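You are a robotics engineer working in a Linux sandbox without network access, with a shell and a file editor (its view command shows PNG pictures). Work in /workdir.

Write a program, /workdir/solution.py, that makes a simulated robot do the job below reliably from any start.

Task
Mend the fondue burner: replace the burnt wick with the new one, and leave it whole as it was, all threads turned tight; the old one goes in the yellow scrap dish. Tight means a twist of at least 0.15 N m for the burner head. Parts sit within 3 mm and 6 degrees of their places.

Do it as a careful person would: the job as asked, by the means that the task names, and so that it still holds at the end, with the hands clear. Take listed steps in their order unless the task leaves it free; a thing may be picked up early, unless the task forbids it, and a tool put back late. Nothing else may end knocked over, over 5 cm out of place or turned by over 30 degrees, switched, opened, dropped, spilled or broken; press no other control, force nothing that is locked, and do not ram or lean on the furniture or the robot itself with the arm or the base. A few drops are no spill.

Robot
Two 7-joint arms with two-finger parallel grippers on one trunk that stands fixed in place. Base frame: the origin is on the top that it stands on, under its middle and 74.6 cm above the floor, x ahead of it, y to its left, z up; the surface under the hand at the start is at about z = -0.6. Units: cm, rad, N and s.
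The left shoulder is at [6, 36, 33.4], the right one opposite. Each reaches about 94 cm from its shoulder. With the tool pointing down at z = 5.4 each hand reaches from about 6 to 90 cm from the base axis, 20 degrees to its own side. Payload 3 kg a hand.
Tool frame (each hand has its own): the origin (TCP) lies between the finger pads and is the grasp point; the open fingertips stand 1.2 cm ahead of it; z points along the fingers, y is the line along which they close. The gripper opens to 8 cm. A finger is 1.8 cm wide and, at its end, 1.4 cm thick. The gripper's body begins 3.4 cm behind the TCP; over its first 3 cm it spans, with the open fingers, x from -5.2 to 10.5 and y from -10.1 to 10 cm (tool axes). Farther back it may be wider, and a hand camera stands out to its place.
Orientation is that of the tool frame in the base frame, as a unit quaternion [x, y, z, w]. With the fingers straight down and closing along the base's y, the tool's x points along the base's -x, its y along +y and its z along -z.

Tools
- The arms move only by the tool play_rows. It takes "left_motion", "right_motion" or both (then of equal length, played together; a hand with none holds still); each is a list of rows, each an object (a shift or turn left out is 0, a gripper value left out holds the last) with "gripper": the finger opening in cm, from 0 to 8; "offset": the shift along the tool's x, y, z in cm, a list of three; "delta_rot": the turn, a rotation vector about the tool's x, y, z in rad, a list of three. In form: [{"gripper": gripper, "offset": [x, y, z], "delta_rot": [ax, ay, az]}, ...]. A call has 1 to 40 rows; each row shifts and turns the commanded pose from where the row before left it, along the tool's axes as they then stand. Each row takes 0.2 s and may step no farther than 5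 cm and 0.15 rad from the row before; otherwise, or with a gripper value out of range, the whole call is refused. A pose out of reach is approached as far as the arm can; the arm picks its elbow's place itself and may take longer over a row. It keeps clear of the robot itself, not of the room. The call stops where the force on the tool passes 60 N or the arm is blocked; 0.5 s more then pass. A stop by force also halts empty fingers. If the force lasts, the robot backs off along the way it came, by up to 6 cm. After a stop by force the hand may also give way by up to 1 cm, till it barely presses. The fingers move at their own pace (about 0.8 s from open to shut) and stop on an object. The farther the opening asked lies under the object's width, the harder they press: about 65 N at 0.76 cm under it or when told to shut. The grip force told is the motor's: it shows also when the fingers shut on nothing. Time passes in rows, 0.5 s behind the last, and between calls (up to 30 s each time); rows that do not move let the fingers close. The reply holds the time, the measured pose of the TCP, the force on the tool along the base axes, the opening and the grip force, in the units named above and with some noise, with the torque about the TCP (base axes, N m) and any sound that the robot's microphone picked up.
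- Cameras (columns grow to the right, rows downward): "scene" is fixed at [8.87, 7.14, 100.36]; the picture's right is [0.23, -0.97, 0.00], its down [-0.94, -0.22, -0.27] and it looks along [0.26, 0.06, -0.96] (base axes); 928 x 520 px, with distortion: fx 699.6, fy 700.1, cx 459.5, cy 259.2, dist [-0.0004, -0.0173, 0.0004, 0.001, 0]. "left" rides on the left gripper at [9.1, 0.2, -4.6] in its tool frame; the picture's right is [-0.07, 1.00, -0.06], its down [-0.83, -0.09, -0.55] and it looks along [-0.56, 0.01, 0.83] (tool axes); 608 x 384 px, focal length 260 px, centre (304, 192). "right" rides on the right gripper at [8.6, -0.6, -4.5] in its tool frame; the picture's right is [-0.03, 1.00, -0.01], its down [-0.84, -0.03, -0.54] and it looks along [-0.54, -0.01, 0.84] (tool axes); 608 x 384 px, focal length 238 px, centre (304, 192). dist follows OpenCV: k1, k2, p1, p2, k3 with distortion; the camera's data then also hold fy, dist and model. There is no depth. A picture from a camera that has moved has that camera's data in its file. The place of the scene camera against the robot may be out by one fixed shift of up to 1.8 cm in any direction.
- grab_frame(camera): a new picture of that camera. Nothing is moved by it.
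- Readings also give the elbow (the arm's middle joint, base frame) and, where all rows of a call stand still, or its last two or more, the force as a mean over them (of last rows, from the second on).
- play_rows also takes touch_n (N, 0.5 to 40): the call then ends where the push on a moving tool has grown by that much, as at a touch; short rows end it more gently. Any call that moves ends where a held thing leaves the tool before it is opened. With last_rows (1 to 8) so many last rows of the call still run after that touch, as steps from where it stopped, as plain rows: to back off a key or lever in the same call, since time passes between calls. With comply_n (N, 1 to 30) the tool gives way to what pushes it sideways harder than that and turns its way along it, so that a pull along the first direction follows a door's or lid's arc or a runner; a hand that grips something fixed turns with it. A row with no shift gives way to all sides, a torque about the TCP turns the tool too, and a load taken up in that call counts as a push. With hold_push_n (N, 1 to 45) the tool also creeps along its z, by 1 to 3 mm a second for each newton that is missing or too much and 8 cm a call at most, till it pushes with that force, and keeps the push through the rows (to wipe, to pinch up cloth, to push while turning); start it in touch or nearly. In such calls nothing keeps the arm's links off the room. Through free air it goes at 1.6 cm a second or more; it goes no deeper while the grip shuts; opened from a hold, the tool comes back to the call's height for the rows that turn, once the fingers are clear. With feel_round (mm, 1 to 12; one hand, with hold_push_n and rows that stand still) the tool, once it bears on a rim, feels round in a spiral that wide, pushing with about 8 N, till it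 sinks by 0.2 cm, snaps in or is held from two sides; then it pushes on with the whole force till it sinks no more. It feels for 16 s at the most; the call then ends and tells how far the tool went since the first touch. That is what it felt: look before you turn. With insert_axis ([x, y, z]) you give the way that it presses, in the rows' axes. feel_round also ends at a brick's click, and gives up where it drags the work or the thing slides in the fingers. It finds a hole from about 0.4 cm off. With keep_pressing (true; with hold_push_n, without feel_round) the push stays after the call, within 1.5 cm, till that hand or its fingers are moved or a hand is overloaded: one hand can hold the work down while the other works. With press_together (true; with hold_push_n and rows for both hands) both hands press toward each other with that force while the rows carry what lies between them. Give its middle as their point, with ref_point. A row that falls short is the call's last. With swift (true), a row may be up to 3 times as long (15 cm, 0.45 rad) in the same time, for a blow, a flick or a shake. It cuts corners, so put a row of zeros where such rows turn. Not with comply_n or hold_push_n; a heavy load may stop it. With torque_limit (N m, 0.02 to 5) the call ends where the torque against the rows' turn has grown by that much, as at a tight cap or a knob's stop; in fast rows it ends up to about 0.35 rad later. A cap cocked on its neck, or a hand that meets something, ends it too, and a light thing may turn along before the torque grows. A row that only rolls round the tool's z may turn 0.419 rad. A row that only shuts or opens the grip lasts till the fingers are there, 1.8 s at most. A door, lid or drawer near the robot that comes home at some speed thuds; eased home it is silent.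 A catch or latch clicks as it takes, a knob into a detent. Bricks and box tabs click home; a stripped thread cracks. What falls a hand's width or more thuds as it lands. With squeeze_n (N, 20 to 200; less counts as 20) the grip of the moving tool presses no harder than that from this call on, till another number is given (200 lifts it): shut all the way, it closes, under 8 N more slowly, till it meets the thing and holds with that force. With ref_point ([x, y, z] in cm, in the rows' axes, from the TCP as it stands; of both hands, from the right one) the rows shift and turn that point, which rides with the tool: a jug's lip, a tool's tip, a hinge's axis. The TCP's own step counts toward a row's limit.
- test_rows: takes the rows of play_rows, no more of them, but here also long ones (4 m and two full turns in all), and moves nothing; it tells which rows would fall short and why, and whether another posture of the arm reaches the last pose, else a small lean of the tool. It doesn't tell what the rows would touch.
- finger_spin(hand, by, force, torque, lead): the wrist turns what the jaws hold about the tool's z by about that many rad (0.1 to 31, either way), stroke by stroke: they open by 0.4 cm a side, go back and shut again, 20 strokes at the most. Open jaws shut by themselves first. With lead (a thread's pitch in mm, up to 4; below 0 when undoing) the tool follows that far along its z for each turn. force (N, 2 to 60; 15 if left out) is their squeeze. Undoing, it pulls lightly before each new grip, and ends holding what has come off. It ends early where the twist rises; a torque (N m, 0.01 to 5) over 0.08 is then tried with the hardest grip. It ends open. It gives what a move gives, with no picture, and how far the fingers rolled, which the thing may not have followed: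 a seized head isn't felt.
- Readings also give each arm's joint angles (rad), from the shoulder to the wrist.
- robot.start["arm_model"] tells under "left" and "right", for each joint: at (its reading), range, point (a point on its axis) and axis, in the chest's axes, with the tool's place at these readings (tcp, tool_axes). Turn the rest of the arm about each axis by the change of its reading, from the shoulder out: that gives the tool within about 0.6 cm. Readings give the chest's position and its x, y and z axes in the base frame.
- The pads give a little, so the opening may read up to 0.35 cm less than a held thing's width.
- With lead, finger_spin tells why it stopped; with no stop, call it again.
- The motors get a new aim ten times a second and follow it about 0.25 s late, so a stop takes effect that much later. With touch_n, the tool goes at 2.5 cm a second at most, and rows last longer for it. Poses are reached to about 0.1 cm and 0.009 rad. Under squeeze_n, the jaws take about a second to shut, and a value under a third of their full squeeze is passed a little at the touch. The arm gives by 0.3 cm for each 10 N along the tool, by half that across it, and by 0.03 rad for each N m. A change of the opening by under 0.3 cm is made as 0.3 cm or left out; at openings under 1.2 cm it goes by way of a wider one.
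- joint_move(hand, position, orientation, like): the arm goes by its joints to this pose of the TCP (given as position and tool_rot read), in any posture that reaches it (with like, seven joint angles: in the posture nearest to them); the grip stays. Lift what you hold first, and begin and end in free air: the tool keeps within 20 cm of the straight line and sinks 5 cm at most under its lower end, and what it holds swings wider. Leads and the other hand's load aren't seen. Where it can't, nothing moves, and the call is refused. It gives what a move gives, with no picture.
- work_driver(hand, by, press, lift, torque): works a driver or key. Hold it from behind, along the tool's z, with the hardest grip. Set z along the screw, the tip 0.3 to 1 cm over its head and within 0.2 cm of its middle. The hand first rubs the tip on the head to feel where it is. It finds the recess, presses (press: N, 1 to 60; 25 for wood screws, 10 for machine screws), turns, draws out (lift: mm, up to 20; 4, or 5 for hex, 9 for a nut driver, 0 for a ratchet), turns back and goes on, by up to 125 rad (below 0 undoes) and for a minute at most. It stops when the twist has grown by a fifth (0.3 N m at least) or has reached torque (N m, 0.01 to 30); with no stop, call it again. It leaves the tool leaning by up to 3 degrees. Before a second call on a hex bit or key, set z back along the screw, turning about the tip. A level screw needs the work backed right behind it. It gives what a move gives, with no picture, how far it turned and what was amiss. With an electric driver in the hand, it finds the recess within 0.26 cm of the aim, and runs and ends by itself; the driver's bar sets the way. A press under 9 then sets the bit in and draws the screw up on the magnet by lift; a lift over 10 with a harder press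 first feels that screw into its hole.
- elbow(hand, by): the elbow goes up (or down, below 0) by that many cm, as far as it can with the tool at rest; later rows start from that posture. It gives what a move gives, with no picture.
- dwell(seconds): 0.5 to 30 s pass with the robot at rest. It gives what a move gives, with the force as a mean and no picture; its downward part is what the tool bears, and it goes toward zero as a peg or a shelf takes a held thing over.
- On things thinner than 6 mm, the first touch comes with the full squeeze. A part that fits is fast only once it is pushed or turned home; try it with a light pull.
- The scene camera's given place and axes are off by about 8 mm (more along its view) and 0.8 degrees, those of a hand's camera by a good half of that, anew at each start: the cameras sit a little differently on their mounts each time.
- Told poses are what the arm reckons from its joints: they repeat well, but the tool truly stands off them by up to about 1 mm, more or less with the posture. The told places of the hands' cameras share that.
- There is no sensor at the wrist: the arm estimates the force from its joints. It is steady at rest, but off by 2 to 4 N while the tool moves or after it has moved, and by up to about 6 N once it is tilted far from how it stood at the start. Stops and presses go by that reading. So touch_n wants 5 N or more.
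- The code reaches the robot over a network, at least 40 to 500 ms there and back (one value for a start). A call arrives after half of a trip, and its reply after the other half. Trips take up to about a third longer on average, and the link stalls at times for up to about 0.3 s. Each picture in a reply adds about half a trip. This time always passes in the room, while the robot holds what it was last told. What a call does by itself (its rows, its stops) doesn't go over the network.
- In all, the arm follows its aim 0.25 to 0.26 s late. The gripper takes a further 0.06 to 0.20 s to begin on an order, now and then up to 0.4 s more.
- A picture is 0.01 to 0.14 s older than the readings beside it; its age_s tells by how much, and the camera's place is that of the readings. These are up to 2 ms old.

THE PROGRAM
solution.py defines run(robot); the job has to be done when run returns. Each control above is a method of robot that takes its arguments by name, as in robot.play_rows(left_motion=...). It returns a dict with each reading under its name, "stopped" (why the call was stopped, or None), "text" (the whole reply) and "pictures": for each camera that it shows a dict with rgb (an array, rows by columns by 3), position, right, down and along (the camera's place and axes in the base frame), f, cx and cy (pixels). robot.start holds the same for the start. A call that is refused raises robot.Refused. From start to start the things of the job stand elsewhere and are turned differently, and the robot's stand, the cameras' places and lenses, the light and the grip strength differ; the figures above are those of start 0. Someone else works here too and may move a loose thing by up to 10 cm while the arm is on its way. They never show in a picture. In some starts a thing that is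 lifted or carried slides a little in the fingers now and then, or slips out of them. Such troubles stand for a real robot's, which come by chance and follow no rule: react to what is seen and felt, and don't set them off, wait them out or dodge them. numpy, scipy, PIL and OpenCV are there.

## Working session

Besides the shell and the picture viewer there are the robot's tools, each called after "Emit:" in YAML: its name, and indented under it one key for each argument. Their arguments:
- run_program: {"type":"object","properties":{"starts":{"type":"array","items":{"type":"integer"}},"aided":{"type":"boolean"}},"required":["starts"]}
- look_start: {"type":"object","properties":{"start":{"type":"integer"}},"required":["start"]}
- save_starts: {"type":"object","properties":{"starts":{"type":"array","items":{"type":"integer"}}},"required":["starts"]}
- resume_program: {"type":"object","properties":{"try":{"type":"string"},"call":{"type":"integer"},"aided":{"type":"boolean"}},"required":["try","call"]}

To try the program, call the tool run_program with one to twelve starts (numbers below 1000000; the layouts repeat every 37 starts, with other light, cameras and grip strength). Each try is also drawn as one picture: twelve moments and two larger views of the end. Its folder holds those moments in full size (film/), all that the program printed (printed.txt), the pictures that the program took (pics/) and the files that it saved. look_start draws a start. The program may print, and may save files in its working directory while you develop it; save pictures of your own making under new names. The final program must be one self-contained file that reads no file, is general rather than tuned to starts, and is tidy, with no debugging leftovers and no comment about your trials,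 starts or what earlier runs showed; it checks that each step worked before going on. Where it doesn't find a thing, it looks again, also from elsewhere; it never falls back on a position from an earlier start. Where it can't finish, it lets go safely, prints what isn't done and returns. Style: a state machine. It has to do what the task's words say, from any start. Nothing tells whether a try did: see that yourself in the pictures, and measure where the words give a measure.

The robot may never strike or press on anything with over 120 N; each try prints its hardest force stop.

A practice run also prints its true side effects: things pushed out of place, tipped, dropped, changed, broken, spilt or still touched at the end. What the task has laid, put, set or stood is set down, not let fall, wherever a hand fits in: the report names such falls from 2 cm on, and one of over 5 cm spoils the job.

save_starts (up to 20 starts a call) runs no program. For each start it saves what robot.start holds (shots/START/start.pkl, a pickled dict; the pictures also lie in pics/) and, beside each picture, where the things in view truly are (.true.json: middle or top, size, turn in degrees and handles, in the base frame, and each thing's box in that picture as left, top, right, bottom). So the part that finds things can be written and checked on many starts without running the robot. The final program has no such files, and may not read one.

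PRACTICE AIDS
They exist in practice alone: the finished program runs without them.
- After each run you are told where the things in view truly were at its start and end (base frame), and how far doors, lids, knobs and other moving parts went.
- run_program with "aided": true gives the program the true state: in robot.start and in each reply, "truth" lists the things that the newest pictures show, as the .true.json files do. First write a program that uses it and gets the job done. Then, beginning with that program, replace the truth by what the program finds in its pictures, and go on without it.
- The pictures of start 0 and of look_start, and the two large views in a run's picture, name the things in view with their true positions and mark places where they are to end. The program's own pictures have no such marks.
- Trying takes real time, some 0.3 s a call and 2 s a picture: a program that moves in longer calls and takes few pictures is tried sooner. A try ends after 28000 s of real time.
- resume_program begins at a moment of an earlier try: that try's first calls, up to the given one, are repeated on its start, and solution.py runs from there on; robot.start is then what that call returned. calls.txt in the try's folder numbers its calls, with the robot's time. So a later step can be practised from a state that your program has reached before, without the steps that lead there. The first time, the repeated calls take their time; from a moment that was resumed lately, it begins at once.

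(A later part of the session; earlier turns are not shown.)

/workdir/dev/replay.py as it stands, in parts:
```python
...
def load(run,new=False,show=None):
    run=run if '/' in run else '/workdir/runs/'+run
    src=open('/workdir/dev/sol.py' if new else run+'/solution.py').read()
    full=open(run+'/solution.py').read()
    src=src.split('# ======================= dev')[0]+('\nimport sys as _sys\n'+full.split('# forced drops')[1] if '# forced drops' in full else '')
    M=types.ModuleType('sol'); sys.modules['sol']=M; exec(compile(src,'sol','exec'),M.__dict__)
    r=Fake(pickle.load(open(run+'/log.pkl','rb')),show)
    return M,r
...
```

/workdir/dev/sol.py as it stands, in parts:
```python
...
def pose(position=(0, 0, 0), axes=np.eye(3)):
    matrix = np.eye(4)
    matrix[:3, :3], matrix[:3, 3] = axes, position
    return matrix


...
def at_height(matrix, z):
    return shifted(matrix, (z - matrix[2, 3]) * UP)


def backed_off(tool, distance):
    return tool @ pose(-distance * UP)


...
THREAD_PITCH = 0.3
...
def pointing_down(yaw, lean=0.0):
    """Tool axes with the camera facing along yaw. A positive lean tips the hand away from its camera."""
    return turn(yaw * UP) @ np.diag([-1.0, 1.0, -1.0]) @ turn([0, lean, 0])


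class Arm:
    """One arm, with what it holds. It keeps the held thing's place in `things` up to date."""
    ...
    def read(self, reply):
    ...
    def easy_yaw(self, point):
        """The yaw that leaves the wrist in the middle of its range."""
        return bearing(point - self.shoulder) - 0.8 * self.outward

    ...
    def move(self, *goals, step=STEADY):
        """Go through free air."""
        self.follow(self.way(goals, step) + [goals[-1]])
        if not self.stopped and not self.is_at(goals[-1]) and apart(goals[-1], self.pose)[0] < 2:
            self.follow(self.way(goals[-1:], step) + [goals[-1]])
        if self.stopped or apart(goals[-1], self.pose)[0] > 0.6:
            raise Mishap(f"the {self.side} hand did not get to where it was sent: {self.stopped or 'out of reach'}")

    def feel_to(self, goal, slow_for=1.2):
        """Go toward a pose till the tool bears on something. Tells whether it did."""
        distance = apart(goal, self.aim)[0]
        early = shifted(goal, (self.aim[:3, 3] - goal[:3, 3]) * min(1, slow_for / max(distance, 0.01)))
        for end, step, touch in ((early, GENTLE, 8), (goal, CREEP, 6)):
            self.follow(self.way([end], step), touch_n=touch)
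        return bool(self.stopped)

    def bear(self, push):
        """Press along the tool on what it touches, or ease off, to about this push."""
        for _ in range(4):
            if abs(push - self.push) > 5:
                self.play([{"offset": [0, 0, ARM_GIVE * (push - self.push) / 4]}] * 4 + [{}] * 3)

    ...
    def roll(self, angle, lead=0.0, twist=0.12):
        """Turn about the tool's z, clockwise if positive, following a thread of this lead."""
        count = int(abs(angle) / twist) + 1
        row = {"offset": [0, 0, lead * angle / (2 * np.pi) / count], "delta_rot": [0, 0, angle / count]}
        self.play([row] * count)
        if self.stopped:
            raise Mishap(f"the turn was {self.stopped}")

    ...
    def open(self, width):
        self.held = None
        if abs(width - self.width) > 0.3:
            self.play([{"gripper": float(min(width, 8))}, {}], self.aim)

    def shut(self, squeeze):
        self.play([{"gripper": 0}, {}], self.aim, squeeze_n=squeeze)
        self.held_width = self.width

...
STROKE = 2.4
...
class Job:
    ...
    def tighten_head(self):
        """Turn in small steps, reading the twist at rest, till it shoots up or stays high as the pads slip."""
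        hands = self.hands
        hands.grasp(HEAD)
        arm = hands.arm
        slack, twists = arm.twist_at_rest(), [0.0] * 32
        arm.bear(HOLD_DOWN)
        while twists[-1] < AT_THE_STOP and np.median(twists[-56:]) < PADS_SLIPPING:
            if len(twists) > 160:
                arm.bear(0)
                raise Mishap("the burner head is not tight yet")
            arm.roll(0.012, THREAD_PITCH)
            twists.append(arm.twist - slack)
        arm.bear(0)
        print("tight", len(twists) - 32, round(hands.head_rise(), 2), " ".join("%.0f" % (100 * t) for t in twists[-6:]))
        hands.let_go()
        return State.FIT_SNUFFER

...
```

```bash
cd /workdir && python - <<'E'
import re
p='src/g_machine.py'; s=open(p).read()
s=s.replace('''for t in twists[-6:]))\n''','''for t in twists[-6:]))  #DEV\n''')
open(p,'w').write(s)
E
cat > build.sh <<'E'
#!/bin/bash
cd /workdir; cat src/*.py > dev/sol.py
if [ "$1" = final ]; then grep -v '#DEV$' dev/sol.py > solution.py; else cat dev/sol.py dev/tail.py $1 > solution.py; fi
python -m py_compile solution.py && wc -l solution.py
E
./build.sh final; grep -n "print(" solution.py; cat dev/replay.py dev/ed.py dev/zoom.py dev/truth.py dev/sounds.py; ls runs | tail -20
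```

```text
1628 solution.py
1485:                print(f"Trying to {state.value}: {trouble}.")
1491:        print("The new wick is in, the burner is whole with its head tight, and the burnt wick is in the dish.")
1497:            print(f"While getting clear: {trouble}.")
1514:        print("Not done: " + "; ".join(step.value for step in steps[steps.index(state):-1]) + ".")
"""replay.py RUN [-c] [-new] [-m] : replays a try's log through its own program (or the new one)"""
import sys,pickle,types,inspect,numpy as np,cv2,copy,os
np.set_printoptions(suppress=True,precision=2,linewidth=200)
NAMES={'snuffer':'snuffer'}
class End(BaseException): pass
class Fake:
    class Refused(Exception): pass
    def __init__(s,log,show):
        s.log=log; s.i=0; s.start=log[0][2]; s.truth={}; s.fresh={}; s.show=show; s.note(s.start)
    def note(s,rep):
        if rep.get('truth') is not None and rep.get('pictures'):
            s.fresh={t['name']:t for t in rep['truth']}; s.truth.update(s.fresh)
    def __getattr__(s,name):
        def call(**k):
            s.i+=1
            if s.i>=len(s.log): raise End('log ends')
            n,kk,rep=s.log[s.i]
            if n!=name: raise End(f'diverged at {s.i}: {name} for {n}')
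            if isinstance(rep,str): print(s.i,name,'REFUSED',rep[:150]); raise s.Refused(rep)
            s.note(rep)
            if s.show and s.show[0]<=s.i<=s.show[1]:
                who='<'.join(f.function for f in inspect.stack(0)[1:7] if f.function not in('play','follow','run','<module>','main'))
                h=kk.get('hand') or ('left' if 'left_motion' in kk else 'right')
                if name=='grab_frame': print(s.i,'grab',kk['camera'],who)
                elif name=='test_rows':
                    if 'short' in rep['text']: print(s.i,'test',h,rep['text'][:170].replace('\n',' '))
                else:
                    extra=[l for l in rep['text'].split('\n') if not l.startswith(('left_','right_','chest','t:','stopped','left joints allow','right joints allow'))]
                    print(s.i,'t%.0f'%rep['t'],h[0],who[:38],rep[h+'_position'],'F',rep[h+'_ft_force'],'Tz',rep[h+'_wrist_torque'][2],'w',rep[h+'_width'],'j3,7',rep[h+'_joint angles'][2],rep[h+'_joint angles'][6],(rep['stopped'] or '').replace('stopped in ','').replace('the force on the tool changed by as much as was asked; the commanded pose now lies on the row','TOUCH#').split('#')[0][:150],str(extra)[:200] if extra else '')
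            return rep
        return call
def true_middle(M,th):
    c=np.array(th['centre'],float)
    if th['name']=='pot support' and th['tilt']<10: c-=1.1*M.heading(np.radians(th['yaw']+90))
    return c
def err(M,r,name,body):
    th=r.fresh.get(name) or r.truth.get(name) or (r.truth.get('burner head') if name=='burner stand' else None)
    if not th: return '?'
    s='err %s tilt %.0f/%.0f'%(body.middle-true_middle(M,th),np.degrees(M.tilt_of(body.pose)),th['tilt'])
    p=M.KINDS[name].period
    if p: s+=' yaw %.1f'%np.degrees(M.wrap(M.bearing(body.pose[:3,0])-np.radians(th['yaw']+90),p))
    return s+('' if name in r.fresh else ' (old)')
def overlay(M,view,body,others,z=2):
    im=cv2.resize((view.rgb[...,::-1]*255).astype(np.uint8),None,fx=z,fy=z,interpolation=cv2.INTER_CUBIC)
    P,u,n,c=M.outline(view,view.camera,body,others)[:4]
    if len(u):
        o,s=M.edges_across(view,u,n,c,4); ok=(s*np.exp(-0.5*(o/0.8)**2)).sum(1)>0.2
        for a,k in zip(u,ok): cv2.circle(im,(int(round((a[0]+.5)*z-.5)),int(round((a[1]+.5)*z-.5))),1,(255,255,0) if k else (255,0,255),-1)
    return im
def load(run,new=False,show=None):
    run=run if '/' in run else '/workdir/runs/'+run
    src=open('/workdir/dev/sol.py' if new else run+'/solution.py').read()
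    full=open(run+'/solution.py').read()
    src=src.split('# ======================= dev')[0]+('\nimport sys as _sys\n'+full.split('# forced drops')[1] if '# forced drops' in full else '')
    M=types.ModuleType('sol'); sys.modules['sol']=M; exec(compile(src,'sol','exec'),M.__dict__)
    r=Fake(pickle.load(open(run+'/log.pkl','rb')),show)
    return M,r
def main():
    a=sys.argv[2:]
    opt=lambda k,d=None:[int(x) for x in a[a.index(k)+1].split(',')] if k in a else d
    M,r=load(sys.argv[1],'-new' in a,opt('-c')); rng=opt('-m',[0,-1]); pics=opt('-p',[]); ims=[]
    on=lambda:rng[0]<=r.i<=rng[1]
    M.print=lambda *x:print('   >>>',r.i,*x)
    om=M.Workplace.match
    def match(s,name,views,body,*x,**k):
        merit,b=om(s,name,views,body,*x,**k)
        if on():
            sc=M.fit(views,b,s.all_but(name),M.spreads((1e-3,)*3,(0,0,0)),M.FROM_AFAR[-1:]).score
            print('  ',r.i,'match',name,len(views),'merit %.2f edge %.2f like'%(merit,sc),np.array([M.likeness(v,b,s.all_but(name))[0] for v in views]),err(M,r,name,b))
        if r.i in pics: ims.append(overlay(M,views[-1],b,s.all_but(name)))
        return merit,b
    M.Workplace.match=match
    oh=M.Handler.check_hold
    def hold(s,view,*x,**k):
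        n=s.arm.held; before=s.place.things[n]; out=oh(s,view,*x,**k); b=s.place.things[n]
        if on(): print('  ',r.i,'hold',n,'edge %.2f'%M.fit([view],b,s.place.all_but(n),M.spreads((1e-3,)*3,(0,0,0)),M.FROM_AFAR[-1:]).score,'was',err(M,r,n,before),'now',err(M,r,n,b))
        if r.i in pics: ims.append(overlay(M,view,b,s.place.all_but(n)))
        return out
    M.Handler.check_hold=hold
    oc=M.Handler.calibrate
    def cal(s):
        oc(s)
        if on(): print('  ',r.i,'calib',s.arm.side,s.arm.camera_error*[1,1,1,100,100,100,100],'scale %.3f'%s.place.things[M.STAND].scale,err(M,r,M.STAND,s.place.things[M.STAND]),'z %.2f'%s.place.board[2,3],'half',s.place.board_half)
    M.Handler.calibrate=cal
    try: M.run(r)
    except End as e: print(e)
    if ims:
        ims=ims[:6]
        while len(ims)%2 and len(ims)>1: ims.append(ims[0]*0)
        cv2.imwrite('/workdir/pics/m.png',np.vstack([np.hstack(ims[i:i+2]) for i in range(0,len(ims),2)]))
if __name__=='__main__': main()
def sub(f,a,b):
    import glob
    f=glob.glob('/workdir/src/'+f+'*')[0] if len(f)==1 else f
    s=open(f).read(); assert s.count(a)==1,(f,a,s.count(a)); open(f,'w').write(s.replace(a,b))
def between(f,a,b,new):
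    import glob
    f=glob.glob('/workdir/src/'+f+'*')[0]; s=open(f).read(); assert s.count(a)==1,(f,a); i=s.index(a); j=s.index(b,i) if b else len(s)
    open(f,'w').write(s[:i]+new+s[j:])
"""zoom.py name run:call ... : crops with the model at the kept pose"""
import sys; sys.path.insert(0,'/workdir/dev')
from replay import *
def grab(run,call,name):
    M,r=load(run); M.print=lambda *x:0; out={}
    ol=M.Handler.look
    def look(s):
        v=ol(s)
        if r.i==call: out.update(v=v,b=s.place.body(name),o=s.place.all_but(name),M=M); raise End()
        return v
    M.Handler.look=look
    try: M.run(r)
    except End: pass
    return out
ims=[]
for a in sys.argv[1:]:
    run,call,name=a.split(':'); g=grab(run,int(call),name); M=g['M']; z=4
    c=(g['v'].camera.project(g['b'].middle)*z).astype(int)
    for im in (cv2.resize((g['v'].rgb[...,::-1]*255).astype(np.uint8),None,fx=z,fy=z,interpolation=cv2.INTER_CUBIC),overlay(M,g['v'],g['b'],g['o'],z))[1:]:
        ims.append(cv2.getRectSubPix(im,(640,640),(float(c[0]),float(c[1]))))
while len(ims)%3: ims.append(ims[0]*0)
cv2.imwrite('/workdir/pics/m.png',np.vstack([np.hstack(ims[i:i+3]) for i in range(0,len(ims),3)]))
import pickle,sys
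L=pickle.load(open('/workdir/runs/%s/log.pkl'%sys.argv[1],'rb')); last={}
names=sys.argv[2].split(',') if len(sys.argv)>2 else None
for i,(n,k,r) in enumerate(L):
    if isinstance(r,str) or not r.get('pictures'): continue
    for t in r.get('truth') or []:
        if 'centre' in t and (not names or any(x in t['name'] for x in names)):
            v=(t['centre'],t['yaw'],t['tilt'])
            if last.get(t['name'])!=v: print(i,t['name'],*v)
            last[t['name']]=v
import pickle,sys,glob,re
for pat in sys.argv[1:]:
  for f in sorted(glob.glob('/workdir/runs/%s*/log.pkl'%pat)):
    L=pickle.load(open(f,'rb')); o=[]
    for i,(n,k,r) in enumerate(L):
        if isinstance(r,str): o.append('%d REFUSED %s'%(i,r[:80])); continue
        if n in('test_rows','start','grab_frame'): continue
        if n=='joint_move': o.append('%d jm'%i)
        for l in r['text'].split('\n'):
            if not l.startswith(('left_','right_','chest','t:','stopped','left joints','right joints','fingers rolled','strokes','stops so far')): o.append('%d %s'%(i,l[:90]))
        if r['stopped'] and not re.search('as was asked|twist at the wrist',r['stopped']): o.append('%d %s'%(i,r['stopped'][10:90]))
    print(f.split('/')[-2],o[:8])
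029_start2
029_start22
029_start26
029_start29
029_start3
029_start41
030_start12
030_start21
030_start30
030_start32
030_start41
030_start54
030_start63
030_start8
031_start1
031_start11
031_start5
031_start57
031_start6
031_start7
```

Emit:
run_program:
  starts: [100,101]

```text
start 100: the program ran to its end; ended at 691 s after 394 calls; force stops 0; side effects: none; picture: runs/032_start100/film.png
truly, at the start (base frame, cm): new wick middle [63.2, -23.4, 1.6], turned 96.0 degrees; snuffer middle [36.5, -20.7, 6.8], turned 146.0 degrees; pot support middle [35.9, -21.6, 9.1], turned 146.0 degrees; burner head middle [36.5, -20.7, 4.5], turned 146.0 degrees; yellow scrap dish top [54.7, -32.7, 0.6], turned 31.0 degrees; fondue burner leaflet middle [42.2, -57.4, 12.3], turned 145.0 degrees; scrap dish middle [54.7, -32.7, 1.2], turned -149.0 degrees; burner stand middle [36.5, -20.7, 4.9], turned 146.0 degrees; green work board middle [36.5, -20.7, -0.4], turned 146.0 degrees
truly, at the end (base frame, cm): snuffer middle [36.3, -20.5, 6.8], turned 160.0 degrees; pot support middle [35.7, -21.5, 9.1], turned 149.0 degrees; burner head middle [36.3, -20.5, 4.5], turned 29.0 degrees; burnt wick middle [54.7, -32.8, 2.0], turned 109.0 degrees; yellow scrap dish top [54.7, -32.7, 0.6], turned 31.0 degrees; fondue burner leaflet middle [42.2, -57.4, 12.3], turned 145.0 degrees
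The new wick is in, the burner is whole with its head tight, and the burnt wick is in the dish.

start 101: the program ran to its end; ended at 872 s after 493 calls; force stops 0; side effects: none; picture: runs/032_start101/film.png
truly, at the start (base frame, cm): new wick middle [27.6, 23.2, 1.9], turned 130.0 degrees; snuffer middle [32.8, -0.9, 7.2], turned -104.0 degrees; pot support middle [33.9, -1.2, 9.5], turned -104.0 degrees; burner head middle [32.8, -0.9, 4.8], turned -104.0 degrees; yellow scrap dish top [42.3, 19.8, 0.8], turned -99.0 degrees; fondue burner leaflet middle [60.9, 1.7, 12.5], turned -103.0 degrees; scrap dish middle [42.3, 19.8, 1.5], turned 81.0 degrees; burner stand middle [32.8, -0.9, 5.2], turned -104.0 degrees
truly, at the end (base frame, cm): snuffer middle [33.0, -1.2, 7.2], turned -51.0 degrees; pot support middle [34.1, -0.8, 9.5], turned -71.0 degrees; burner head middle [33.0, -1.2, 4.8], turned 131.0 degrees; burnt wick middle [42.5, 19.6, 2.3], turned -93.0 degrees; yellow scrap dish top [42.3, 19.8, 0.8], turned -99.0 degrees
Trying to unscrew the burner head: the burner head slipped out of the fingers.
Trying to unscrew the burner head: the burner head does not come free.
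The new wick is in, the burner is whole with its head tight, and the burnt wick is in the dish.
```

```bash
cd /workdir && ls runs/032_start101 runs/032_start101/pics | head -30; sed -n 1,12p runs/032_start101/calls.txt | cut -c1-220; grep -n "finger_spin\|left the tool" runs/032_start101/calls.txt | cut -c1-260
```

```text
runs/032_start101:
calls.txt
film
film.png
pics
printed.txt
solution.py

runs/032_start101/pics:
000_left.json
000_left.png
000_right.json
000_right.png
000_scene.json
000_scene.png
006_scene.json
006_scene.png
007_scene.json
007_scene.png
013_left.json
013_left.png
015_left.json
015_left.png
018_left.json
018_left.png
020_left.json
020_left.png
023_left.json
023_left.png
027_left.json
1 1.5 s play_rows
2 4.1 s play_rows
3 5.7 s play_rows
4 9.6 s play_rows
5 9.8 s grab_frame
6 10.2 s grab_frame
7 21.7 s play_rows
8 26.6 s play_rows
9 28.7 s play_rows
10 28.9 s grab_frame
11 32.0 s play_rows
12 32.2 s grab_frame
348:348 669.6 s finger_spin
```

View /workdir/runs/032_start101/film.png

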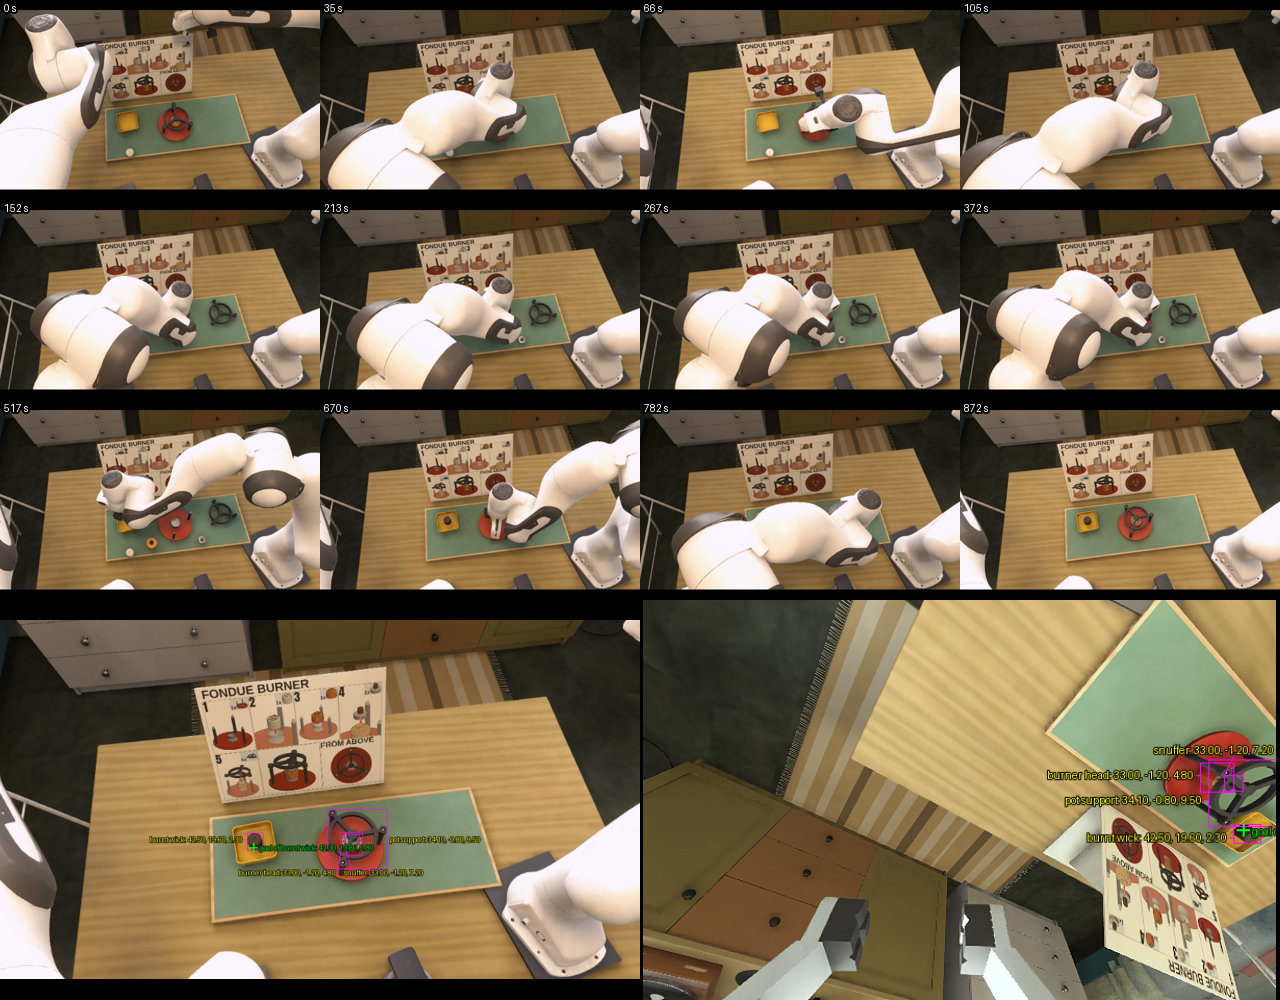

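```bash
cd /workdir && ./build.sh && for s in 1 7; do echo == $s; cat runs/031_start$s/printed.txt | cut -c1-200; done
```

```text
1651 solution.py
== 1
DROP burnt wick [28.  4. 15.] 203
Trying to put the burnt wick in the scrap dish: the burnt wick slipped out of the fingers.
Trying to put the burnt wick in the scrap dish: there is no room for the left hand there.
Trying to put the burnt wick in the scrap dish: there is no room for the left hand there.
Trying to put the burnt wick in the scrap dish: there is no room for the left hand there.
Trying to put the burnt wick in the scrap dish: there is no room for the left hand there.
Trying to put the burnt wick in the scrap dish: there is no room for the left hand there.
Trying to put the burnt wick in the scrap dish: there is no room for the left hand there.
Trying to put the burnt wick in the scrap dish: there is no room for the left hand there.
While getting clear: the burnt wick did not come down on the spot.
Not done: put the burnt wick in the scrap dish; put the new wick in; screw the burner head on; tighten the burner head; put the snuffer back; put the pot support back; look the work over; take the han
calls 241 cpu 39
== 7
Trying to put the burnt wick in the scrap dish: the left hand did not get to where it was sent: stopped in row 8 (left hand): the force on the tool passed its limit at 67 N (the readings are from afte
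DROP burnt wick [30. 14. 12.] 208
Trying to put the burnt wick in the scrap dish: the burnt wick slipped out of the fingers.
DROP new wick [28.  2. 14.] 259
Trying to put the new wick in: the new wick slipped out of the fingers.
Trying to put the new wick in: the new wick is no longer where it was.
Trying to put the new wick in: the new wick is no longer where it was.
Trying to put the new wick in: there is no room for the right hand there.
Trying to put the new wick in: there is no room for the right hand there.
Trying to put the new wick in: there is no room for the right hand there.
Trying to put the new wick in: there is no room for the right hand there.
Trying to put the new wick in: there is no room for the right hand there.
Not done: put the new wick in; screw the burner head on; tighten the burner head; put the snuffer back; put the pot support back; look the work over; take the hands away.
calls 556 cpu 50
```

Emit:
run_program:
  starts: [101]
  aided: true

```text
start 101: the program ran to its end; ended at 1435 s after 749 calls; force stops 0; side effects: none; picture: runs/033_start101/film.png
truly, at the start (base frame, cm): new wick middle [27.6, 23.2, 1.9], turned 130.0 degrees; snuffer middle [32.8, -0.9, 7.2], turned -104.0 degrees; pot support middle [33.9, -1.2, 9.5], turned -104.0 degrees; burner head middle [32.8, -0.9, 4.8], turned -104.0 degrees; yellow scrap dish top [42.3, 19.8, 0.8], turned -99.0 degrees; fondue burner leaflet middle [60.9, 1.7, 12.5], turned -103.0 degrees; scrap dish middle [42.3, 19.8, 1.5], turned 81.0 degrees; burner stand middle [32.8, -0.9, 5.2], turned -104.0 degrees
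truly, at the end (base frame, cm): snuffer middle [32.8, -1.3, 7.2], turned -113.0 degrees; pot support middle [32.3, -2.3, 9.5], turned 157.0 degrees; burner head middle [32.7, -1.2, 4.8], turned -167.0 degrees; burnt wick middle [42.4, 19.8, 2.3], turned -150.0 degrees; yellow scrap dish top [42.3, 19.7, 0.8], turned -99.0 degrees
Trying to lift off the pot support: the pot support slipped out of the fingers.
Trying to unscrew the burner head: the burner head does not come free.
Trying to screw the burner head on: the burner head has not run down its thread.
Trying to screw the burner head on: the burner head does not come free.
Trying to screw the burner head on: the burner head does not come free.
Trying to screw the burner head on: the burner head does not come free.
Trying to screw the burner head on: the burner head does not come free.
Trying to screw the burner head on: the burner head does not come free.
tight 43 0.01 57 56 56 59 54 67
The new wick is in, the burner is whole with its head tight, and the burnt wick is in the dish.
calls 750 cpu 68
```

```bash
cd /workdir && python dev/replay.py 033_start101 2>&1 | cut -c1-200; python dev/truth.py 033_start101 head,stand | cut -c1-100
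```

```text
   >>> 59 Trying to lift off the pot support: the pot support slipped out of the fingers.
   >>> 198 Trying to unscrew the burner head: the burner head does not come free.
   >>> 346 Trying to screw the burner head on: the burner head has not run down its thread.
   >>> 410 Trying to screw the burner head on: the burner head does not come free.
   >>> 447 Trying to screw the burner head on: the burner head does not come free.
   >>> 479 Trying to screw the burner head on: the burner head does not come free.
   >>> 511 Trying to screw the burner head on: the burner head does not come free.
   >>> 543 Trying to screw the burner head on: the burner head does not come free.
   >>> 665 tight 43 0.01 57 56 56 59 54 67
   >>> 749 The new wick is in, the burner is whole with its head tight, and the burnt wick is in the dish.
0 burner head [32.8, -0.9, 4.8] -104.0 0
0 burner stand [32.8, -0.9, 5.2] -104.0 0
133 burner head [32.9, -1.3, 4.8] -80.0 0
133 burner stand [32.9, -1.3, 5.2] -100.0 0
196 burner head [32.9, -1.2, 8.6] 63.0 0
196 burner stand [32.9, -1.2, 5.2] 47.0 0
203 burner head [32.8, -1.2, 5.3] 64.0 0
203 burner stand [32.8, -1.2, 5.2] 47.0 0
228 burner head [32.8, -1.3, 8.5] -116.0 0
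228 burner stand [32.8, -1.2, 5.2] 152.0 0
232 burner head [20.9, -15.4, 5.4] -73.0 0
243 burner head [20.9, -15.5, 2.3] -73.0 0
333 burner head [32.7, -1.2, 13.6] -104.0 0
336 burner head [32.7, -1.2, 7.9] -104.0 0
344 burner head [32.7, -1.5, 4.8] -34.0 0
344 burner stand [32.7, -1.5, 5.2] 121.0 0
408 burner head [32.6, -1.4, 8.5] -21.0 0
408 burner stand [32.6, -1.5, 5.2] 126.0 0
419 burner head [32.6, -1.5, 5.3] -21.0 0
445 burner head [32.7, -1.3, 8.6] 163.0 1
445 burner stand [32.7, -1.5, 5.2] -118.0 0
452 burner head [32.7, -1.4, 5.3] 163.0 0
452 burner stand [32.7, -1.4, 5.2] -117.0 0
477 burner head [32.6, -1.3, 8.5] -13.0 0
477 burner stand [32.7, -1.3, 5.2] -29.0 0
484 burner head [32.7, -1.3, 5.3] -13.0 0
509 burner head [32.7, -1.3, 8.5] 170.0 0
509 burner stand [32.7, -1.3, 5.2] 68.0 0
516 burner head [32.7, -1.3, 5.3] 170.0 0
541 burner head [32.7, -1.3, 8.6] -6.0 0
541 burner stand [32.7, -1.3, 5.2] 171.0 0
552 burner head [32.7, -1.3, 5.3] -6.0 0
552 burner stand [32.7, -1.3, 5.2] 172.0 0
577 burner head [32.6, -1.3, 8.5] 178.0 0
577 burner stand [32.6, -1.3, 5.2] -72.0 0
580 burner head [32.6, -1.2, 13.8] 140.0 0
583 burner head [32.6, -1.3, 7.9] 140.0 0
591 burner head [32.7, -1.1, 4.8] -142.0 0
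591 burner stand [32.7, -1.1, 5.2] -74.0 0
675 burner head [32.7, -1.2, 4.8] -167.0 0
675 burner stand [32.7, -1.2, 5.2] -83.0 0
```

```bash
cd /workdir && python dev/replay.py 033_start101 -c 118,229 -m 190,200 2>&1 | grep -v "grab\|test" | cut -c1-150 | sed 's/j3,7.*//' | awk 'NR<115'
```

```text
   >>> 59 Trying to lift off the pot support: the pot support slipped out of the fingers.
118 t211 l feel_to<close_on<grasp<loosen_head [32.86, -0.86, 7.1] F [-0.7, -1.9, 1.6] Tz 0.13 w 3.78 
119 t212 l move<close_on<grasp<loosen_head [32.86, -0.89, 7.19] F [0.2, -1.4, -0.8] Tz 0.16 w 3.78 
120 t214 l shut<close_on<grasp<loosen_head [32.86, -0.89, 7.19] F [0.2, -1.4, -0.7] Tz 0.16 w 2.56 
121 t216 l bear<loosen_head [32.87, -0.9, 7.19] F [-3.5, 3.8, 17.0] Tz 0.17 w 2.56 
122 t218 l bear<loosen_head [32.87, -0.9, 7.19] F [-5.4, 6.4, 26.0] Tz 0.17 w 2.56 
123 t220 l bear<loosen_head [32.87, -0.91, 7.19] F [-6.0, 7.1, 28.7] Tz 0.19 w 2.56 
124 t222 l roll<loosen_head [32.98, -0.97, 7.09] F [-1.8, 3.5, 28.4] Tz -0.35 w 2.53 
125 t224 l roll<loosen_head [32.97, -1.0, 7.09] F [-2.2, 3.9, 29.2] Tz -0.61 w 2.5 
126 t226 l roll<loosen_head [32.9, -0.97, 7.11] F [-5.5, 5.7, 26.7] Tz -0.31 w 2.5 
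127 t228 l bear<loosen_head [32.9, -0.97, 7.11] F [-2.0, 1.6, 12.2] Tz -0.25 w 2.5 
128 t230 l bear<loosen_head [32.9, -0.97, 7.11] F [-0.2, -1.0, 3.8] Tz -0.22 w 2.5 
129 t232 l open<let_go<loosen_head [32.9, -0.98, 7.12] F [-1.4, -1.3, 0.5] Tz 0.03 w 3.5 
130 t234 l move<let_go<loosen_head [32.81, -0.91, 10.91] F [-0.6, -3.7, 1.7] Tz 0.14 w 3.5 
132 t236 l move<travel<look_at<find [32.77, -0.85, 19.77] F [0.0, -1.8, -1.9] Tz 0.11 w 3.5 
135 t238 l move<travel<look_at<find [32.81, -1.22, 19.83] F [-0.8, -3.5, 0.2] Tz 0.15 w 3.5 
138 t242 l move<travel<grasp<pick_up [32.88, -1.24, 10.99] F [-1.3, -3.9, -0.7] Tz 0.22 w 3.5 
141 t245 l move<travel<grasp<pick_up [32.84, -1.17, 11.01] F [-1.0, -0.8, 0.2] Tz 0.01 w 3.5 
142 t247 l feel_to<close_on<grasp<pick_up [32.87, -1.25, 7.81] F [1.6, -1.1, 0.3] Tz 0.17 w 3.5 
143 t250 l feel_to<close_on<grasp<pick_up [32.83, -1.23, 7.12] F [-1.8, -1.6, 0.8] Tz 0.2 w 3.5 
144 t251 l move<close_on<grasp<pick_up [32.85, -1.23, 7.21] F [-1.3, -1.5, -0.1] Tz 0.11 w 3.5 
145 t252 l shut<close_on<grasp<pick_up<remove_hea [32.85, -1.24, 7.21] F [-1.4, -2.1, 0.0] Tz 0.1 w 2.53 
146 t254 l open<shift_grip<unscrew<pick_up<remove [32.84, -1.24, 7.2] F [-1.6, -1.8, -0.2] Tz 0.12 w 3.82 
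147 t256 l move<shift_grip<unscrew<pick_up [32.84, -1.26, 7.49] F [1.5, -2.1, -0.6] Tz 0.13 w 3.82 
148 t257 l feel_to<close_on<shift_grip<unscrew [32.84, -1.27, 7.5] F [1.5, -2.1, -0.7] Tz 0.13 w 3.82 
149 t258 l feel_to<close_on<shift_grip<unscrew [32.86, -1.25, 7.1] F [-1.7, -3.8, 0.6] Tz 0.15 w 3.81 
150 t260 l move<close_on<shift_grip<unscrew [32.85, -1.26, 7.23] F [-2.5, -2.8, -0.2] Tz 0.1 w 3.82 
151 t261 l shut<close_on<shift_grip<unscrew<pick_ [32.84, -1.26, 7.22] F [-2.3, -3.1, -0.2] Tz 0.1 w 2.56 
152 t267 l roll<unscrew<pick_up<remove_head [32.83, -1.22, 7.36] F [0.7, -3.3, -0.1] Tz 0.15 w 2.54 
153 t269 l open<shift_grip<unscrew<pick_up<remove [32.85, -1.24, 7.38] F [-1.2, -2.7, -0.8] Tz 0.19 w 3.84 
154 t273 l move<shift_grip<unscrew<pick_up [32.83, -1.18, 7.68] F [-0.8, -3.1, -0.3] Tz 0.15 w 3.84 
155 t274 l feel_to<close_on<shift_grip<unscrew [32.84, -1.19, 7.69] F [-0.8, -3.1, -0.2] Tz 0.16 w 3.84 
156 t277 l feel_to<close_on<shift_grip<unscrew [32.86, -1.23, 7.1] F [-0.8, -1.7, -0.7] Tz 0.17 w 3.84 
157 t278 l move<close_on<shift_grip<unscrew [32.84, -1.2, 7.21] F [-1.2, -2.9, -1.9] Tz 0.13 w 3.84 
158 t279 l shut<close_on<shift_grip<unscrew<pick_ [32.83, -1.21, 7.2] F [-1.0, -2.5, -1.7] Tz 0.13 w 2.51 
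159 t284 l roll<unscrew<pick_up<remove_head [32.87, -1.19, 7.3] F [0.3, -1.5, -4.2] Tz 0.16 w 2.51 
160 t285 l open<shift_grip<unscrew<pick_up<remove [32.85, -1.2, 7.39] F [-0.6, -1.5, -0.3] Tz 0.24 w 3.81 
161 t290 l move<shift_grip<unscrew<pick_up [32.83, -1.21, 7.72] F [-0.8, -2.5, 0.0] Tz 0.22 w 3.81 
162 t291 l feel_to<close_on<shift_grip<unscrew [32.83, -1.22, 7.74] F [-0.8, -2.6, 0.0] Tz 0.22 w 3.81 
163 t293 l feel_to<close_on<shift_grip<unscrew [32.81, -1.26, 7.23] F [-1.0, -3.0, 1.1] Tz 0.24 w 3.81 
164 t294 l move<close_on<shift_grip<unscrew [32.81, -1.25, 7.32] F [-2.0, -2.6, -0.7] Tz 0.21 w 3.81 
165 t296 l shut<close_on<shift_grip<unscrew<pick_ [32.84, -1.23, 7.32] F [-1.1, -4.0, -1.0] Tz 0.23 w 2.56 
166 t301 l roll<unscrew<pick_up<remove_head [32.89, -1.22, 7.42] F [-1.4, -2.2, -2.7] Tz 0.07 w 2.56 
167 t302 l open<shift_grip<unscrew<pick_up<remove [32.9, -1.22, 7.52] F [-1.2, -2.6, -0.1] Tz 0.02 w 3.76 
168 t307 l move<shift_grip<unscrew<pick_up [32.88, -1.25, 7.81] F [-1.3, -1.8, -0.1] Tz 0.17 w 3.76 
169 t308 l feel_to<close_on<shift_grip<unscrew [32.88, -1.22, 7.79] F [-1.4, -2.1, -0.5] Tz 0.17 w 3.76 
170 t310 l feel_to<close_on<shift_grip<unscrew [32.91, -1.24, 7.32] F [0.8, -3.4, -0.9] Tz 0.15 w 3.76 
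171 t311 l move<close_on<shift_grip<unscrew [32.81, -1.2, 7.43] F [1.0, -2.8, 0.3] Tz 0.09 w 3.76 
172 t312 l shut<close_on<shift_grip<unscrew<pick_ [32.88, -1.24, 7.42] F [1.4, -2.3, -1.2] Tz 0.1 w 2.5 
173 t317 l roll<unscrew<pick_up<remove_head [32.85, -1.2, 7.51] F [2.1, -1.8, -4.7] Tz 0.04 w 2.5 
174 t319 l open<shift_grip<unscrew<pick_up<remove [32.85, -1.21, 7.64] F [-0.6, -2.7, -0.5] Tz 0.03 w 3.81 
175 t323 l move<shift_grip<unscrew<pick_up [32.89, -1.19, 7.93] F [-1.6, -3.4, 1.2] Tz 0.14 w 3.81 
176 t324 l feel_to<close_on<shift_grip<unscrew [32.89, -1.2, 7.94] F [-1.5, -3.5, 1.3] Tz 0.12 w 3.81 
177 t327 l feel_to<close_on<shift_grip<unscrew [32.85, -1.22, 7.44] F [-1.4, -3.3, 0.7] Tz 0.05 w 3.81 
178 t328 l move<close_on<shift_grip<unscrew [32.83, -1.23, 7.52] F [-2.0, -3.9, -0.7] Tz 0.03 w 3.81 
179 t329 l shut<close_on<shift_grip<unscrew<pick_ [32.87, -1.21, 7.52] F [1.7, -1.5, -1.5] Tz 0.03 w 2.54 
180 t334 l roll<unscrew<pick_up<remove_head [32.85, -1.2, 7.65] F [-1.5, -3.4, -3.4] Tz 0.18 w 2.54 
181 t335 l open<shift_grip<unscrew<pick_up<remove [32.84, -1.22, 7.72] F [-1.4, -2.9, -0.8] Tz 0.12 w 3.86 
182 t340 l move<shift_grip<unscrew<pick_up [32.87, -1.2, 8.03] F [-1.3, -3.3, -0.1] Tz 0.13 w 3.86 
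183 t341 l feel_to<close_on<shift_grip<unscrew [32.87, -1.2, 8.03] F [-1.3, -3.3, 0.0] Tz 0.13 w 3.86 
184 t343 l feel_to<close_on<shift_grip<unscrew [32.87, -1.23, 7.52] F [0.0, -2.1, 0.8] Tz 0.22 w 3.86 
185 t344 l move<close_on<shift_grip<unscrew [32.87, -1.23, 7.63] F [0.5, -2.3, -0.6] Tz 0.17 w 3.86 
186 t346 l shut<close_on<shift_grip<unscrew<pick_ [32.85, -1.22, 7.62] F [0.3, -1.0, -1.9] Tz 0.24 w 2.53 
187 t351 l roll<unscrew<pick_up<remove_head [32.89, -1.2, 7.82] F [0.1, -1.9, -1.1] Tz 0.15 w 2.51 
188 t352 l open<shift_grip<unscrew<pick_up<remove [32.89, -1.19, 7.82] F [0.1, -1.8, -0.4] Tz 0.16 w 3.81 
189 t357 l move<shift_grip<unscrew<pick_up [32.84, -1.26, 8.15] F [-1.7, -2.7, -0.9] Tz 0.11 w 3.81 
190 t358 l feel_to<close_on<shift_grip<unscrew [32.83, -1.27, 8.15] F [-1.7, -2.6, -0.9] Tz 0.11 w 3.81 
191 t360 l feel_to<close_on<shift_grip<unscrew [32.86, -1.2, 7.61] F [-0.7, -3.6, 1.9] Tz 0.23 w 3.81 
192 t361 l move<close_on<shift_grip<unscrew [32.85, -1.22, 7.69] F [-0.7, -2.7, -0.6] Tz 0.19 w 3.81 
193 t362 l shut<close_on<shift_grip<unscrew<pick_ [32.85, -1.22, 7.68] F [-0.8, -2.9, -0.7] Tz 0.19 w 2.54 
194 t364 l roll<unscrew<pick_up<remove_head [32.85, -1.21, 7.7] F [-0.2, -2.3, -0.9] Tz 0.07 w 2.54 
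195 t367 l lift<pick_up<remove_head [32.9, -1.2, 10.98] F [0.2, -2.4, -0.6] Tz 0.17 w 2.54 
   196 match burner stand 1 merit 0.00 edge 0.53 like [0.68] err [ 0.    0.02 -0.04] tilt 0/0 yaw -13.2
197 t369 l feel_to<lift<pick_up<remove_head [32.8, -1.21, 8.93] F [-0.6, -3.2, -0.4] Tz 0.07 w 2.54 
198 t372 l feel_to<lift<pick_up<remove_head [32.85, -1.21, 7.7] F [-1.5, -0.8, -0.3] Tz 0.13 w 2.54 
   >>> 198 Trying to unscrew the burner head: the burner head does not come free.
199 t374 l open<back_away<safely [32.87, -1.24, 7.72] F [-0.8, -1.4, 1.1] Tz 0.12 w 3.54 
200 t376 l move<back_away<safely [32.83, -1.21, 11.78] F [-1.8, -3.3, -0.9] Tz 0.07 w 3.54 
202 t378 l move<travel<look_at<find [32.88, -1.23, 19.14] F [-0.5, -1.7, 0.8] Tz 0.11 w 3.54 
205 t382 l move<travel<grasp<pick_up [32.76, -1.3, 11.52] F [0.2, -2.2, -1.2] Tz 0.14 w 3.54 
208 t384 l move<travel<grasp<pick_up [32.75, -1.22, 11.55] F [-0.2, -3.3, 1.1] Tz 0.13 w 3.54 
209 t387 l feel_to<close_on<grasp<pick_up [32.81, -1.25, 8.3] F [0.2, -2.9, -0.4] Tz 0.06 w 3.54 
210 t390 l feel_to<close_on<grasp<pick_up [32.83, -1.21, 7.59] F [-0.6, -1.3, -1.6] Tz 0.09 w 3.54 
211 t391 l move<close_on<grasp<pick_up [32.83, -1.2, 7.67] F [-1.2, -1.6, -0.5] Tz 0.1 w 3.54 
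212 t392 l shut<close_on<grasp<pick_up<remove_hea [32.84, -1.2, 7.67] F [-1.6, -2.4, -0.1] Tz 0.05 w 2.54 
213 t394 l open<shift_grip<unscrew<pick_up<remove [32.83, -1.2, 7.66] F [-0.9, -2.8, -0.6] Tz 0.03 w 3.74 
214 t397 l move<shift_grip<unscrew<pick_up [32.81, -1.23, 7.99] F [0.0, -2.3, 0.8] Tz 0.13 w 3.74 
215 t398 l feel_to<close_on<shift_grip<unscrew [32.81, -1.23, 7.98] F [0.0, -2.2, 0.8] Tz 0.12 w 3.74 
216 t399 l feel_to<close_on<shift_grip<unscrew [32.8, -1.18, 7.59] F [-0.6, -2.1, 2.3] Tz 0.19 w 3.74 
217 t400 l move<close_on<shift_grip<unscrew [32.83, -1.17, 7.69] F [-1.5, -2.3, 0.0] Tz 0.16 w 3.74 
218 t402 l shut<close_on<shift_grip<unscrew<pick_ [32.83, -1.18, 7.69] F [-0.9, -2.5, -0.4] Tz 0.15 w 2.53 
219 t407 l roll<unscrew<pick_up<remove_head [32.83, -1.23, 7.87] F [0.0, -3.3, -0.6] Tz 0.14 w 2.5 
220 t408 l open<shift_grip<unscrew<pick_up<remove [32.84, -1.23, 7.87] F [0.0, -3.4, 0.1] Tz 0.12 w 3.81 
221 t413 l move<shift_grip<unscrew<pick_up [32.81, -1.21, 8.19] F [0.8, -2.6, -1.3] Tz 0.06 w 3.81 
222 t414 l feel_to<close_on<shift_grip<unscrew [32.81, -1.22, 8.19] F [0.7, -2.6, -1.3] Tz 0.04 w 3.81 
223 t416 l feel_to<close_on<shift_grip<unscrew [32.83, -1.25, 7.59] F [0.0, -2.4, 0.9] Tz 0.08 w 3.81 
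224 t417 l move<close_on<shift_grip<unscrew [32.82, -1.23, 7.7] F [-0.5, -2.8, -0.3] Tz 0.05 w 3.81 
225 t419 l shut<close_on<shift_grip<unscrew<pick_ [32.82, -1.23, 7.7] F [-0.5, -2.9, -0.2] Tz 0.05 w 2.54 
226 t421 l roll<unscrew<pick_up<remove_head [32.84, -1.22, 7.78] F [-1.3, -2.3, -2.6] Tz 0.11 w 2.54 
227 t423 l lift<pick_up<remove_head [32.87, -1.28, 10.92] F [-1.7, -2.1, -0.6] Tz 0.26 w 2.54 
   >>> 346 Trying to screw the burner head on: the burner head has not run down its thread.
   >>> 410 Trying to screw the burner head on: the burner head does not come free.
   >>> 447 Trying to screw the burner head on: the burner head does not come free.
   >>> 479 Trying to screw the burner head on: the burner head does not come free.
   >>> 511 Trying to screw the burner head on: the burner head does not come free.
   >>> 543 Trying to screw the burner head on: the burner head does not come free.
   >>> 665 tight 43 0.01 57 56 56 59 54 67
   >>> 749 The new wick is in, the burner is whole with its head tight, and the burnt wick is in the dish.
```

```bash
cd /workdir && cat dev/x1.py; cat dev/rises.py; python - <<'E'
import pickle,glob
for f in sorted(glob.glob('/workdir/runs/0[23]*/log.pkl')):
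    if f.split('/')[-2][:3]<'024': continue
    L=pickle.load(open(f,'rb')); last=None; out=[]
    for i,(n,k,r) in enumerate(L):
        if n=='finger_spin': out.append('spin')
        if isinstance(r,str) or not r.get('pictures'): continue
        for t in r.get('truth') or []:
            if t['name']=='burner stand' and 'yaw' in t:
                if last is not None and abs(t['yaw']-last)>0.5: out.append('%d:%+.0f'%(i,(t['yaw']-last+180)%360-180))
                last=t['yaw']
    print(f.split('/')[-2],*out)
E
```

```text
def run(robot):
    st=dict(robot.start); st['arm_model']={'right':{'point':[[6,-36,0]]},'left':{'point':[[6,36,0]]}}
    class R:
        start=st; test_rows=robot.test_rows; play_rows=robot.play_rows
    arm=Arm(R,'left',{})
    for _ in range(5): arm.roll(0.2,twist=0.04); print(round(arm.twist,2),end=' ')
    arm.open(4); arm.move(shifted(arm.aim,(0,0,15))); robot.grab_frame(camera='left')
import pickle,sys,numpy as np
for run in sys.argv[1:]:
    L=pickle.load(open('/workdir/runs/%s/log.pkl'%run,'rb')); out=[]; z0=None; t=None
    for i,(n,k,r) in enumerate(L):
        if isinstance(r,str): continue
        h='left' if 'left_motion' in k or k.get('hand')=='left' else 'right'
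        if n=='finger_spin': out.append('[%.2f spin %s %.2f]'%(L[i-1][2][h+'_position'][2]-z0,r['text'].split('rolled: ')[1][:4],r[h+'_position'][2]-z0))
        if n!='play_rows': continue
        if k.get('touch_n') and r['stopped']: t=r[h+'_position'][2]
        if 'squeeze_n' in k and 2.3<r[h+'_width']<2.75 and r[h+'_position'][2]>6:
            z0=t if z0 is None else z0; out.append('%.2f'%(t-z0))
    s=[t['size'][0] for t in L[0][2].get('truth',[]) if t['name']=='burner head']
    print(run,s,' '.join(out))
024_start10 spin
024_start17
024_start19 spin
024_start33 113:+1 170:+41 210:+75 spin 387:+2 437:-2
024_start4 173:+1 spin 354:-12 486:-1
029_start16 spin
029_start17 spin
029_start2 159:+6 spin 267:-10
029_start22 63:+1 spin 316:-1
029_start26 98:-1 119:+2 spin 281:-3 317:-1
029_start29 spin 291:-1
029_start3 167:+1 spin 284:-3 328:-1
029_start41 170:+1
030_start12 69:-2 spin 321:-1
030_start21 spin 298:-1
030_start30 165:+1 spin 270:-1 361:-20 387:-1
030_start32 spin
030_start41 188:+1 spin 302:-1
030_start54 152:+2 spin
030_start63 167:+1 spin spin 281:-11 340:-1
030_start8 spin 329:-1
031_start1 175:+1
031_start11 66:-1
031_start5 spin
031_start57
031_start6 190:+10 spin 701:-1
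031_start7
033_start101 133:+4 196:+147 228:+105 spin 344:-31 408:+5 445:+116 452:+1 477:+88 509:+97 541:+103 552:+1 577:+116 spin 591:-2 675:-9
```

```bash
cd /workdir && cat > dev/x2.py <<'E'

def run(robot):
    st=dict(robot.start); st['arm_model']={'right':{'point':[[6,-36,0]]},'left':{'point':[[6,36,0]]}}
    class R:
        start=st; test_rows=robot.test_rows; play_rows=robot.play_rows
    arm=Arm(R,'left',{})
    def tell():
        T={t['name']:t for t in robot.grab_frame(camera='left')['truth']}
        s=T.get('burner stand'); h=T.get('burner head')
        print('%.2f/%.0f/%s'%(arm.pose[2,3],arm.push,s and int(s['yaw'])),end=' ')
    start=pose(arm.aim[:3,3],pointing_down(arm.easy_yaw(arm.aim[:3,3])-STROKE/2))
    for k in range(7):
        tool=at_height(start,arm.pose[2,3])
        arm.open(3.8); arm.move(backed_off(arm.aim,0.3),backed_off(tool,0.3))
        arm.feel_to(backed_off(tool,-0.5)); arm.move(backed_off(arm.aim,0.08)); arm.shut(200)
        if PUSH: arm.bear(PUSH)
        tell()
        for _ in range(3):
            arm.roll(-STROKE/3,THREAD_PITCH); tell()
        print()
PUSH=0
E
./build.sh dev/x2.py
```

```text
1672 solution.py
```

Emit:
resume_program:
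  try: "033_start101"
  call: 145
  aided: true

```text
start 101: the program ran to its end; ended at 387 s after 91 calls; force stops 0; side effects: fb head is still touched; picture: runs/034_start101/film.png
truly, at the start (base frame, cm): new wick middle [27.6, 23.2, 1.9], turned 130.0 degrees; snuffer middle [32.8, -0.9, 7.2], turned -104.0 degrees; pot support middle [33.9, -1.2, 9.5], turned -104.0 degrees; burner head middle [32.8, -0.9, 4.8], turned -104.0 degrees; yellow scrap dish top [42.3, 19.8, 0.8], turned -99.0 degrees; fondue burner leaflet middle [60.9, 1.7, 12.5], turned -103.0 degrees; scrap dish middle [42.3, 19.8, 1.5], turned 81.0 degrees; burner stand middle [32.8, -0.9, 5.2], turned -104.0 degrees
truly, at the end (base frame, cm): snuffer middle [21.5, -9.5, 1.8], turned -120.0 degrees; pot support middle [30.4, -25.1, 1.0], turned -170.0 degrees; burner head middle [32.9, -1.2, 5.5], turned 160.0 degrees; yellow scrap dish top [42.3, 19.8, 0.8], turned -99.0 degrees; burner stand middle [32.9, -1.3, 5.2], turned 101.0 degrees; green work board middle [32.8, -1.0, -0.1], turned -104.0 degrees; scrap dish middle [42.3, 19.8, 1.5], turned 81.0 degrees; fondue burner leaflet middle [60.9, 1.7, 12.5], turned -103.0 degrees
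7.21/-0/-100 7.18/-2/-57 7.27/-2/-11 7.27/-4/35 
7.22/1/35 7.23/-1/54 7.26/-1/54 7.26/-3/96 
7.29/-0/96 7.32/-1/96 7.33/-2/96 7.39/-4/97 
7.38/-1/97 7.42/0/97 7.46/0/97 7.49/-3/99 
7.48/-2/99 7.51/-1/99 7.55/-4/99 7.58/-4/100 
7.60/1/100 7.63/-1/100 7.65/-4/101 7.79/-0/101 
7.71/-0/101 7.74/-1/101 7.78/-1/101 7.83/-1/101
```

```bash
cd /workdir && sed -i "s#print('%.2f/%.0f/%s'%(arm.pose\[2,3\],arm.push,s and int(s\['yaw'\])),end=' ')#print('%.2f/%.0f/%.2f/%s/%s'%(arm.pose[2,3],arm.push,arm.twist,s and int(s['yaw']),h and int(h['yaw'])),end=' ')#; s/^PUSH=0/PUSH=30/" dev/x2.py && sed -i 's/^        print()$/        print(); arm.bear(0)/' dev/x2.py && sed -i 's/^PUSH=30/    arm.follow(arm.way([shifted(arm.aim,3*UP)],GENTLE)); tell()\nPUSH=30/' dev/x2.py && ./build.sh dev/x2.py
```

```text
1673 solution.py
```

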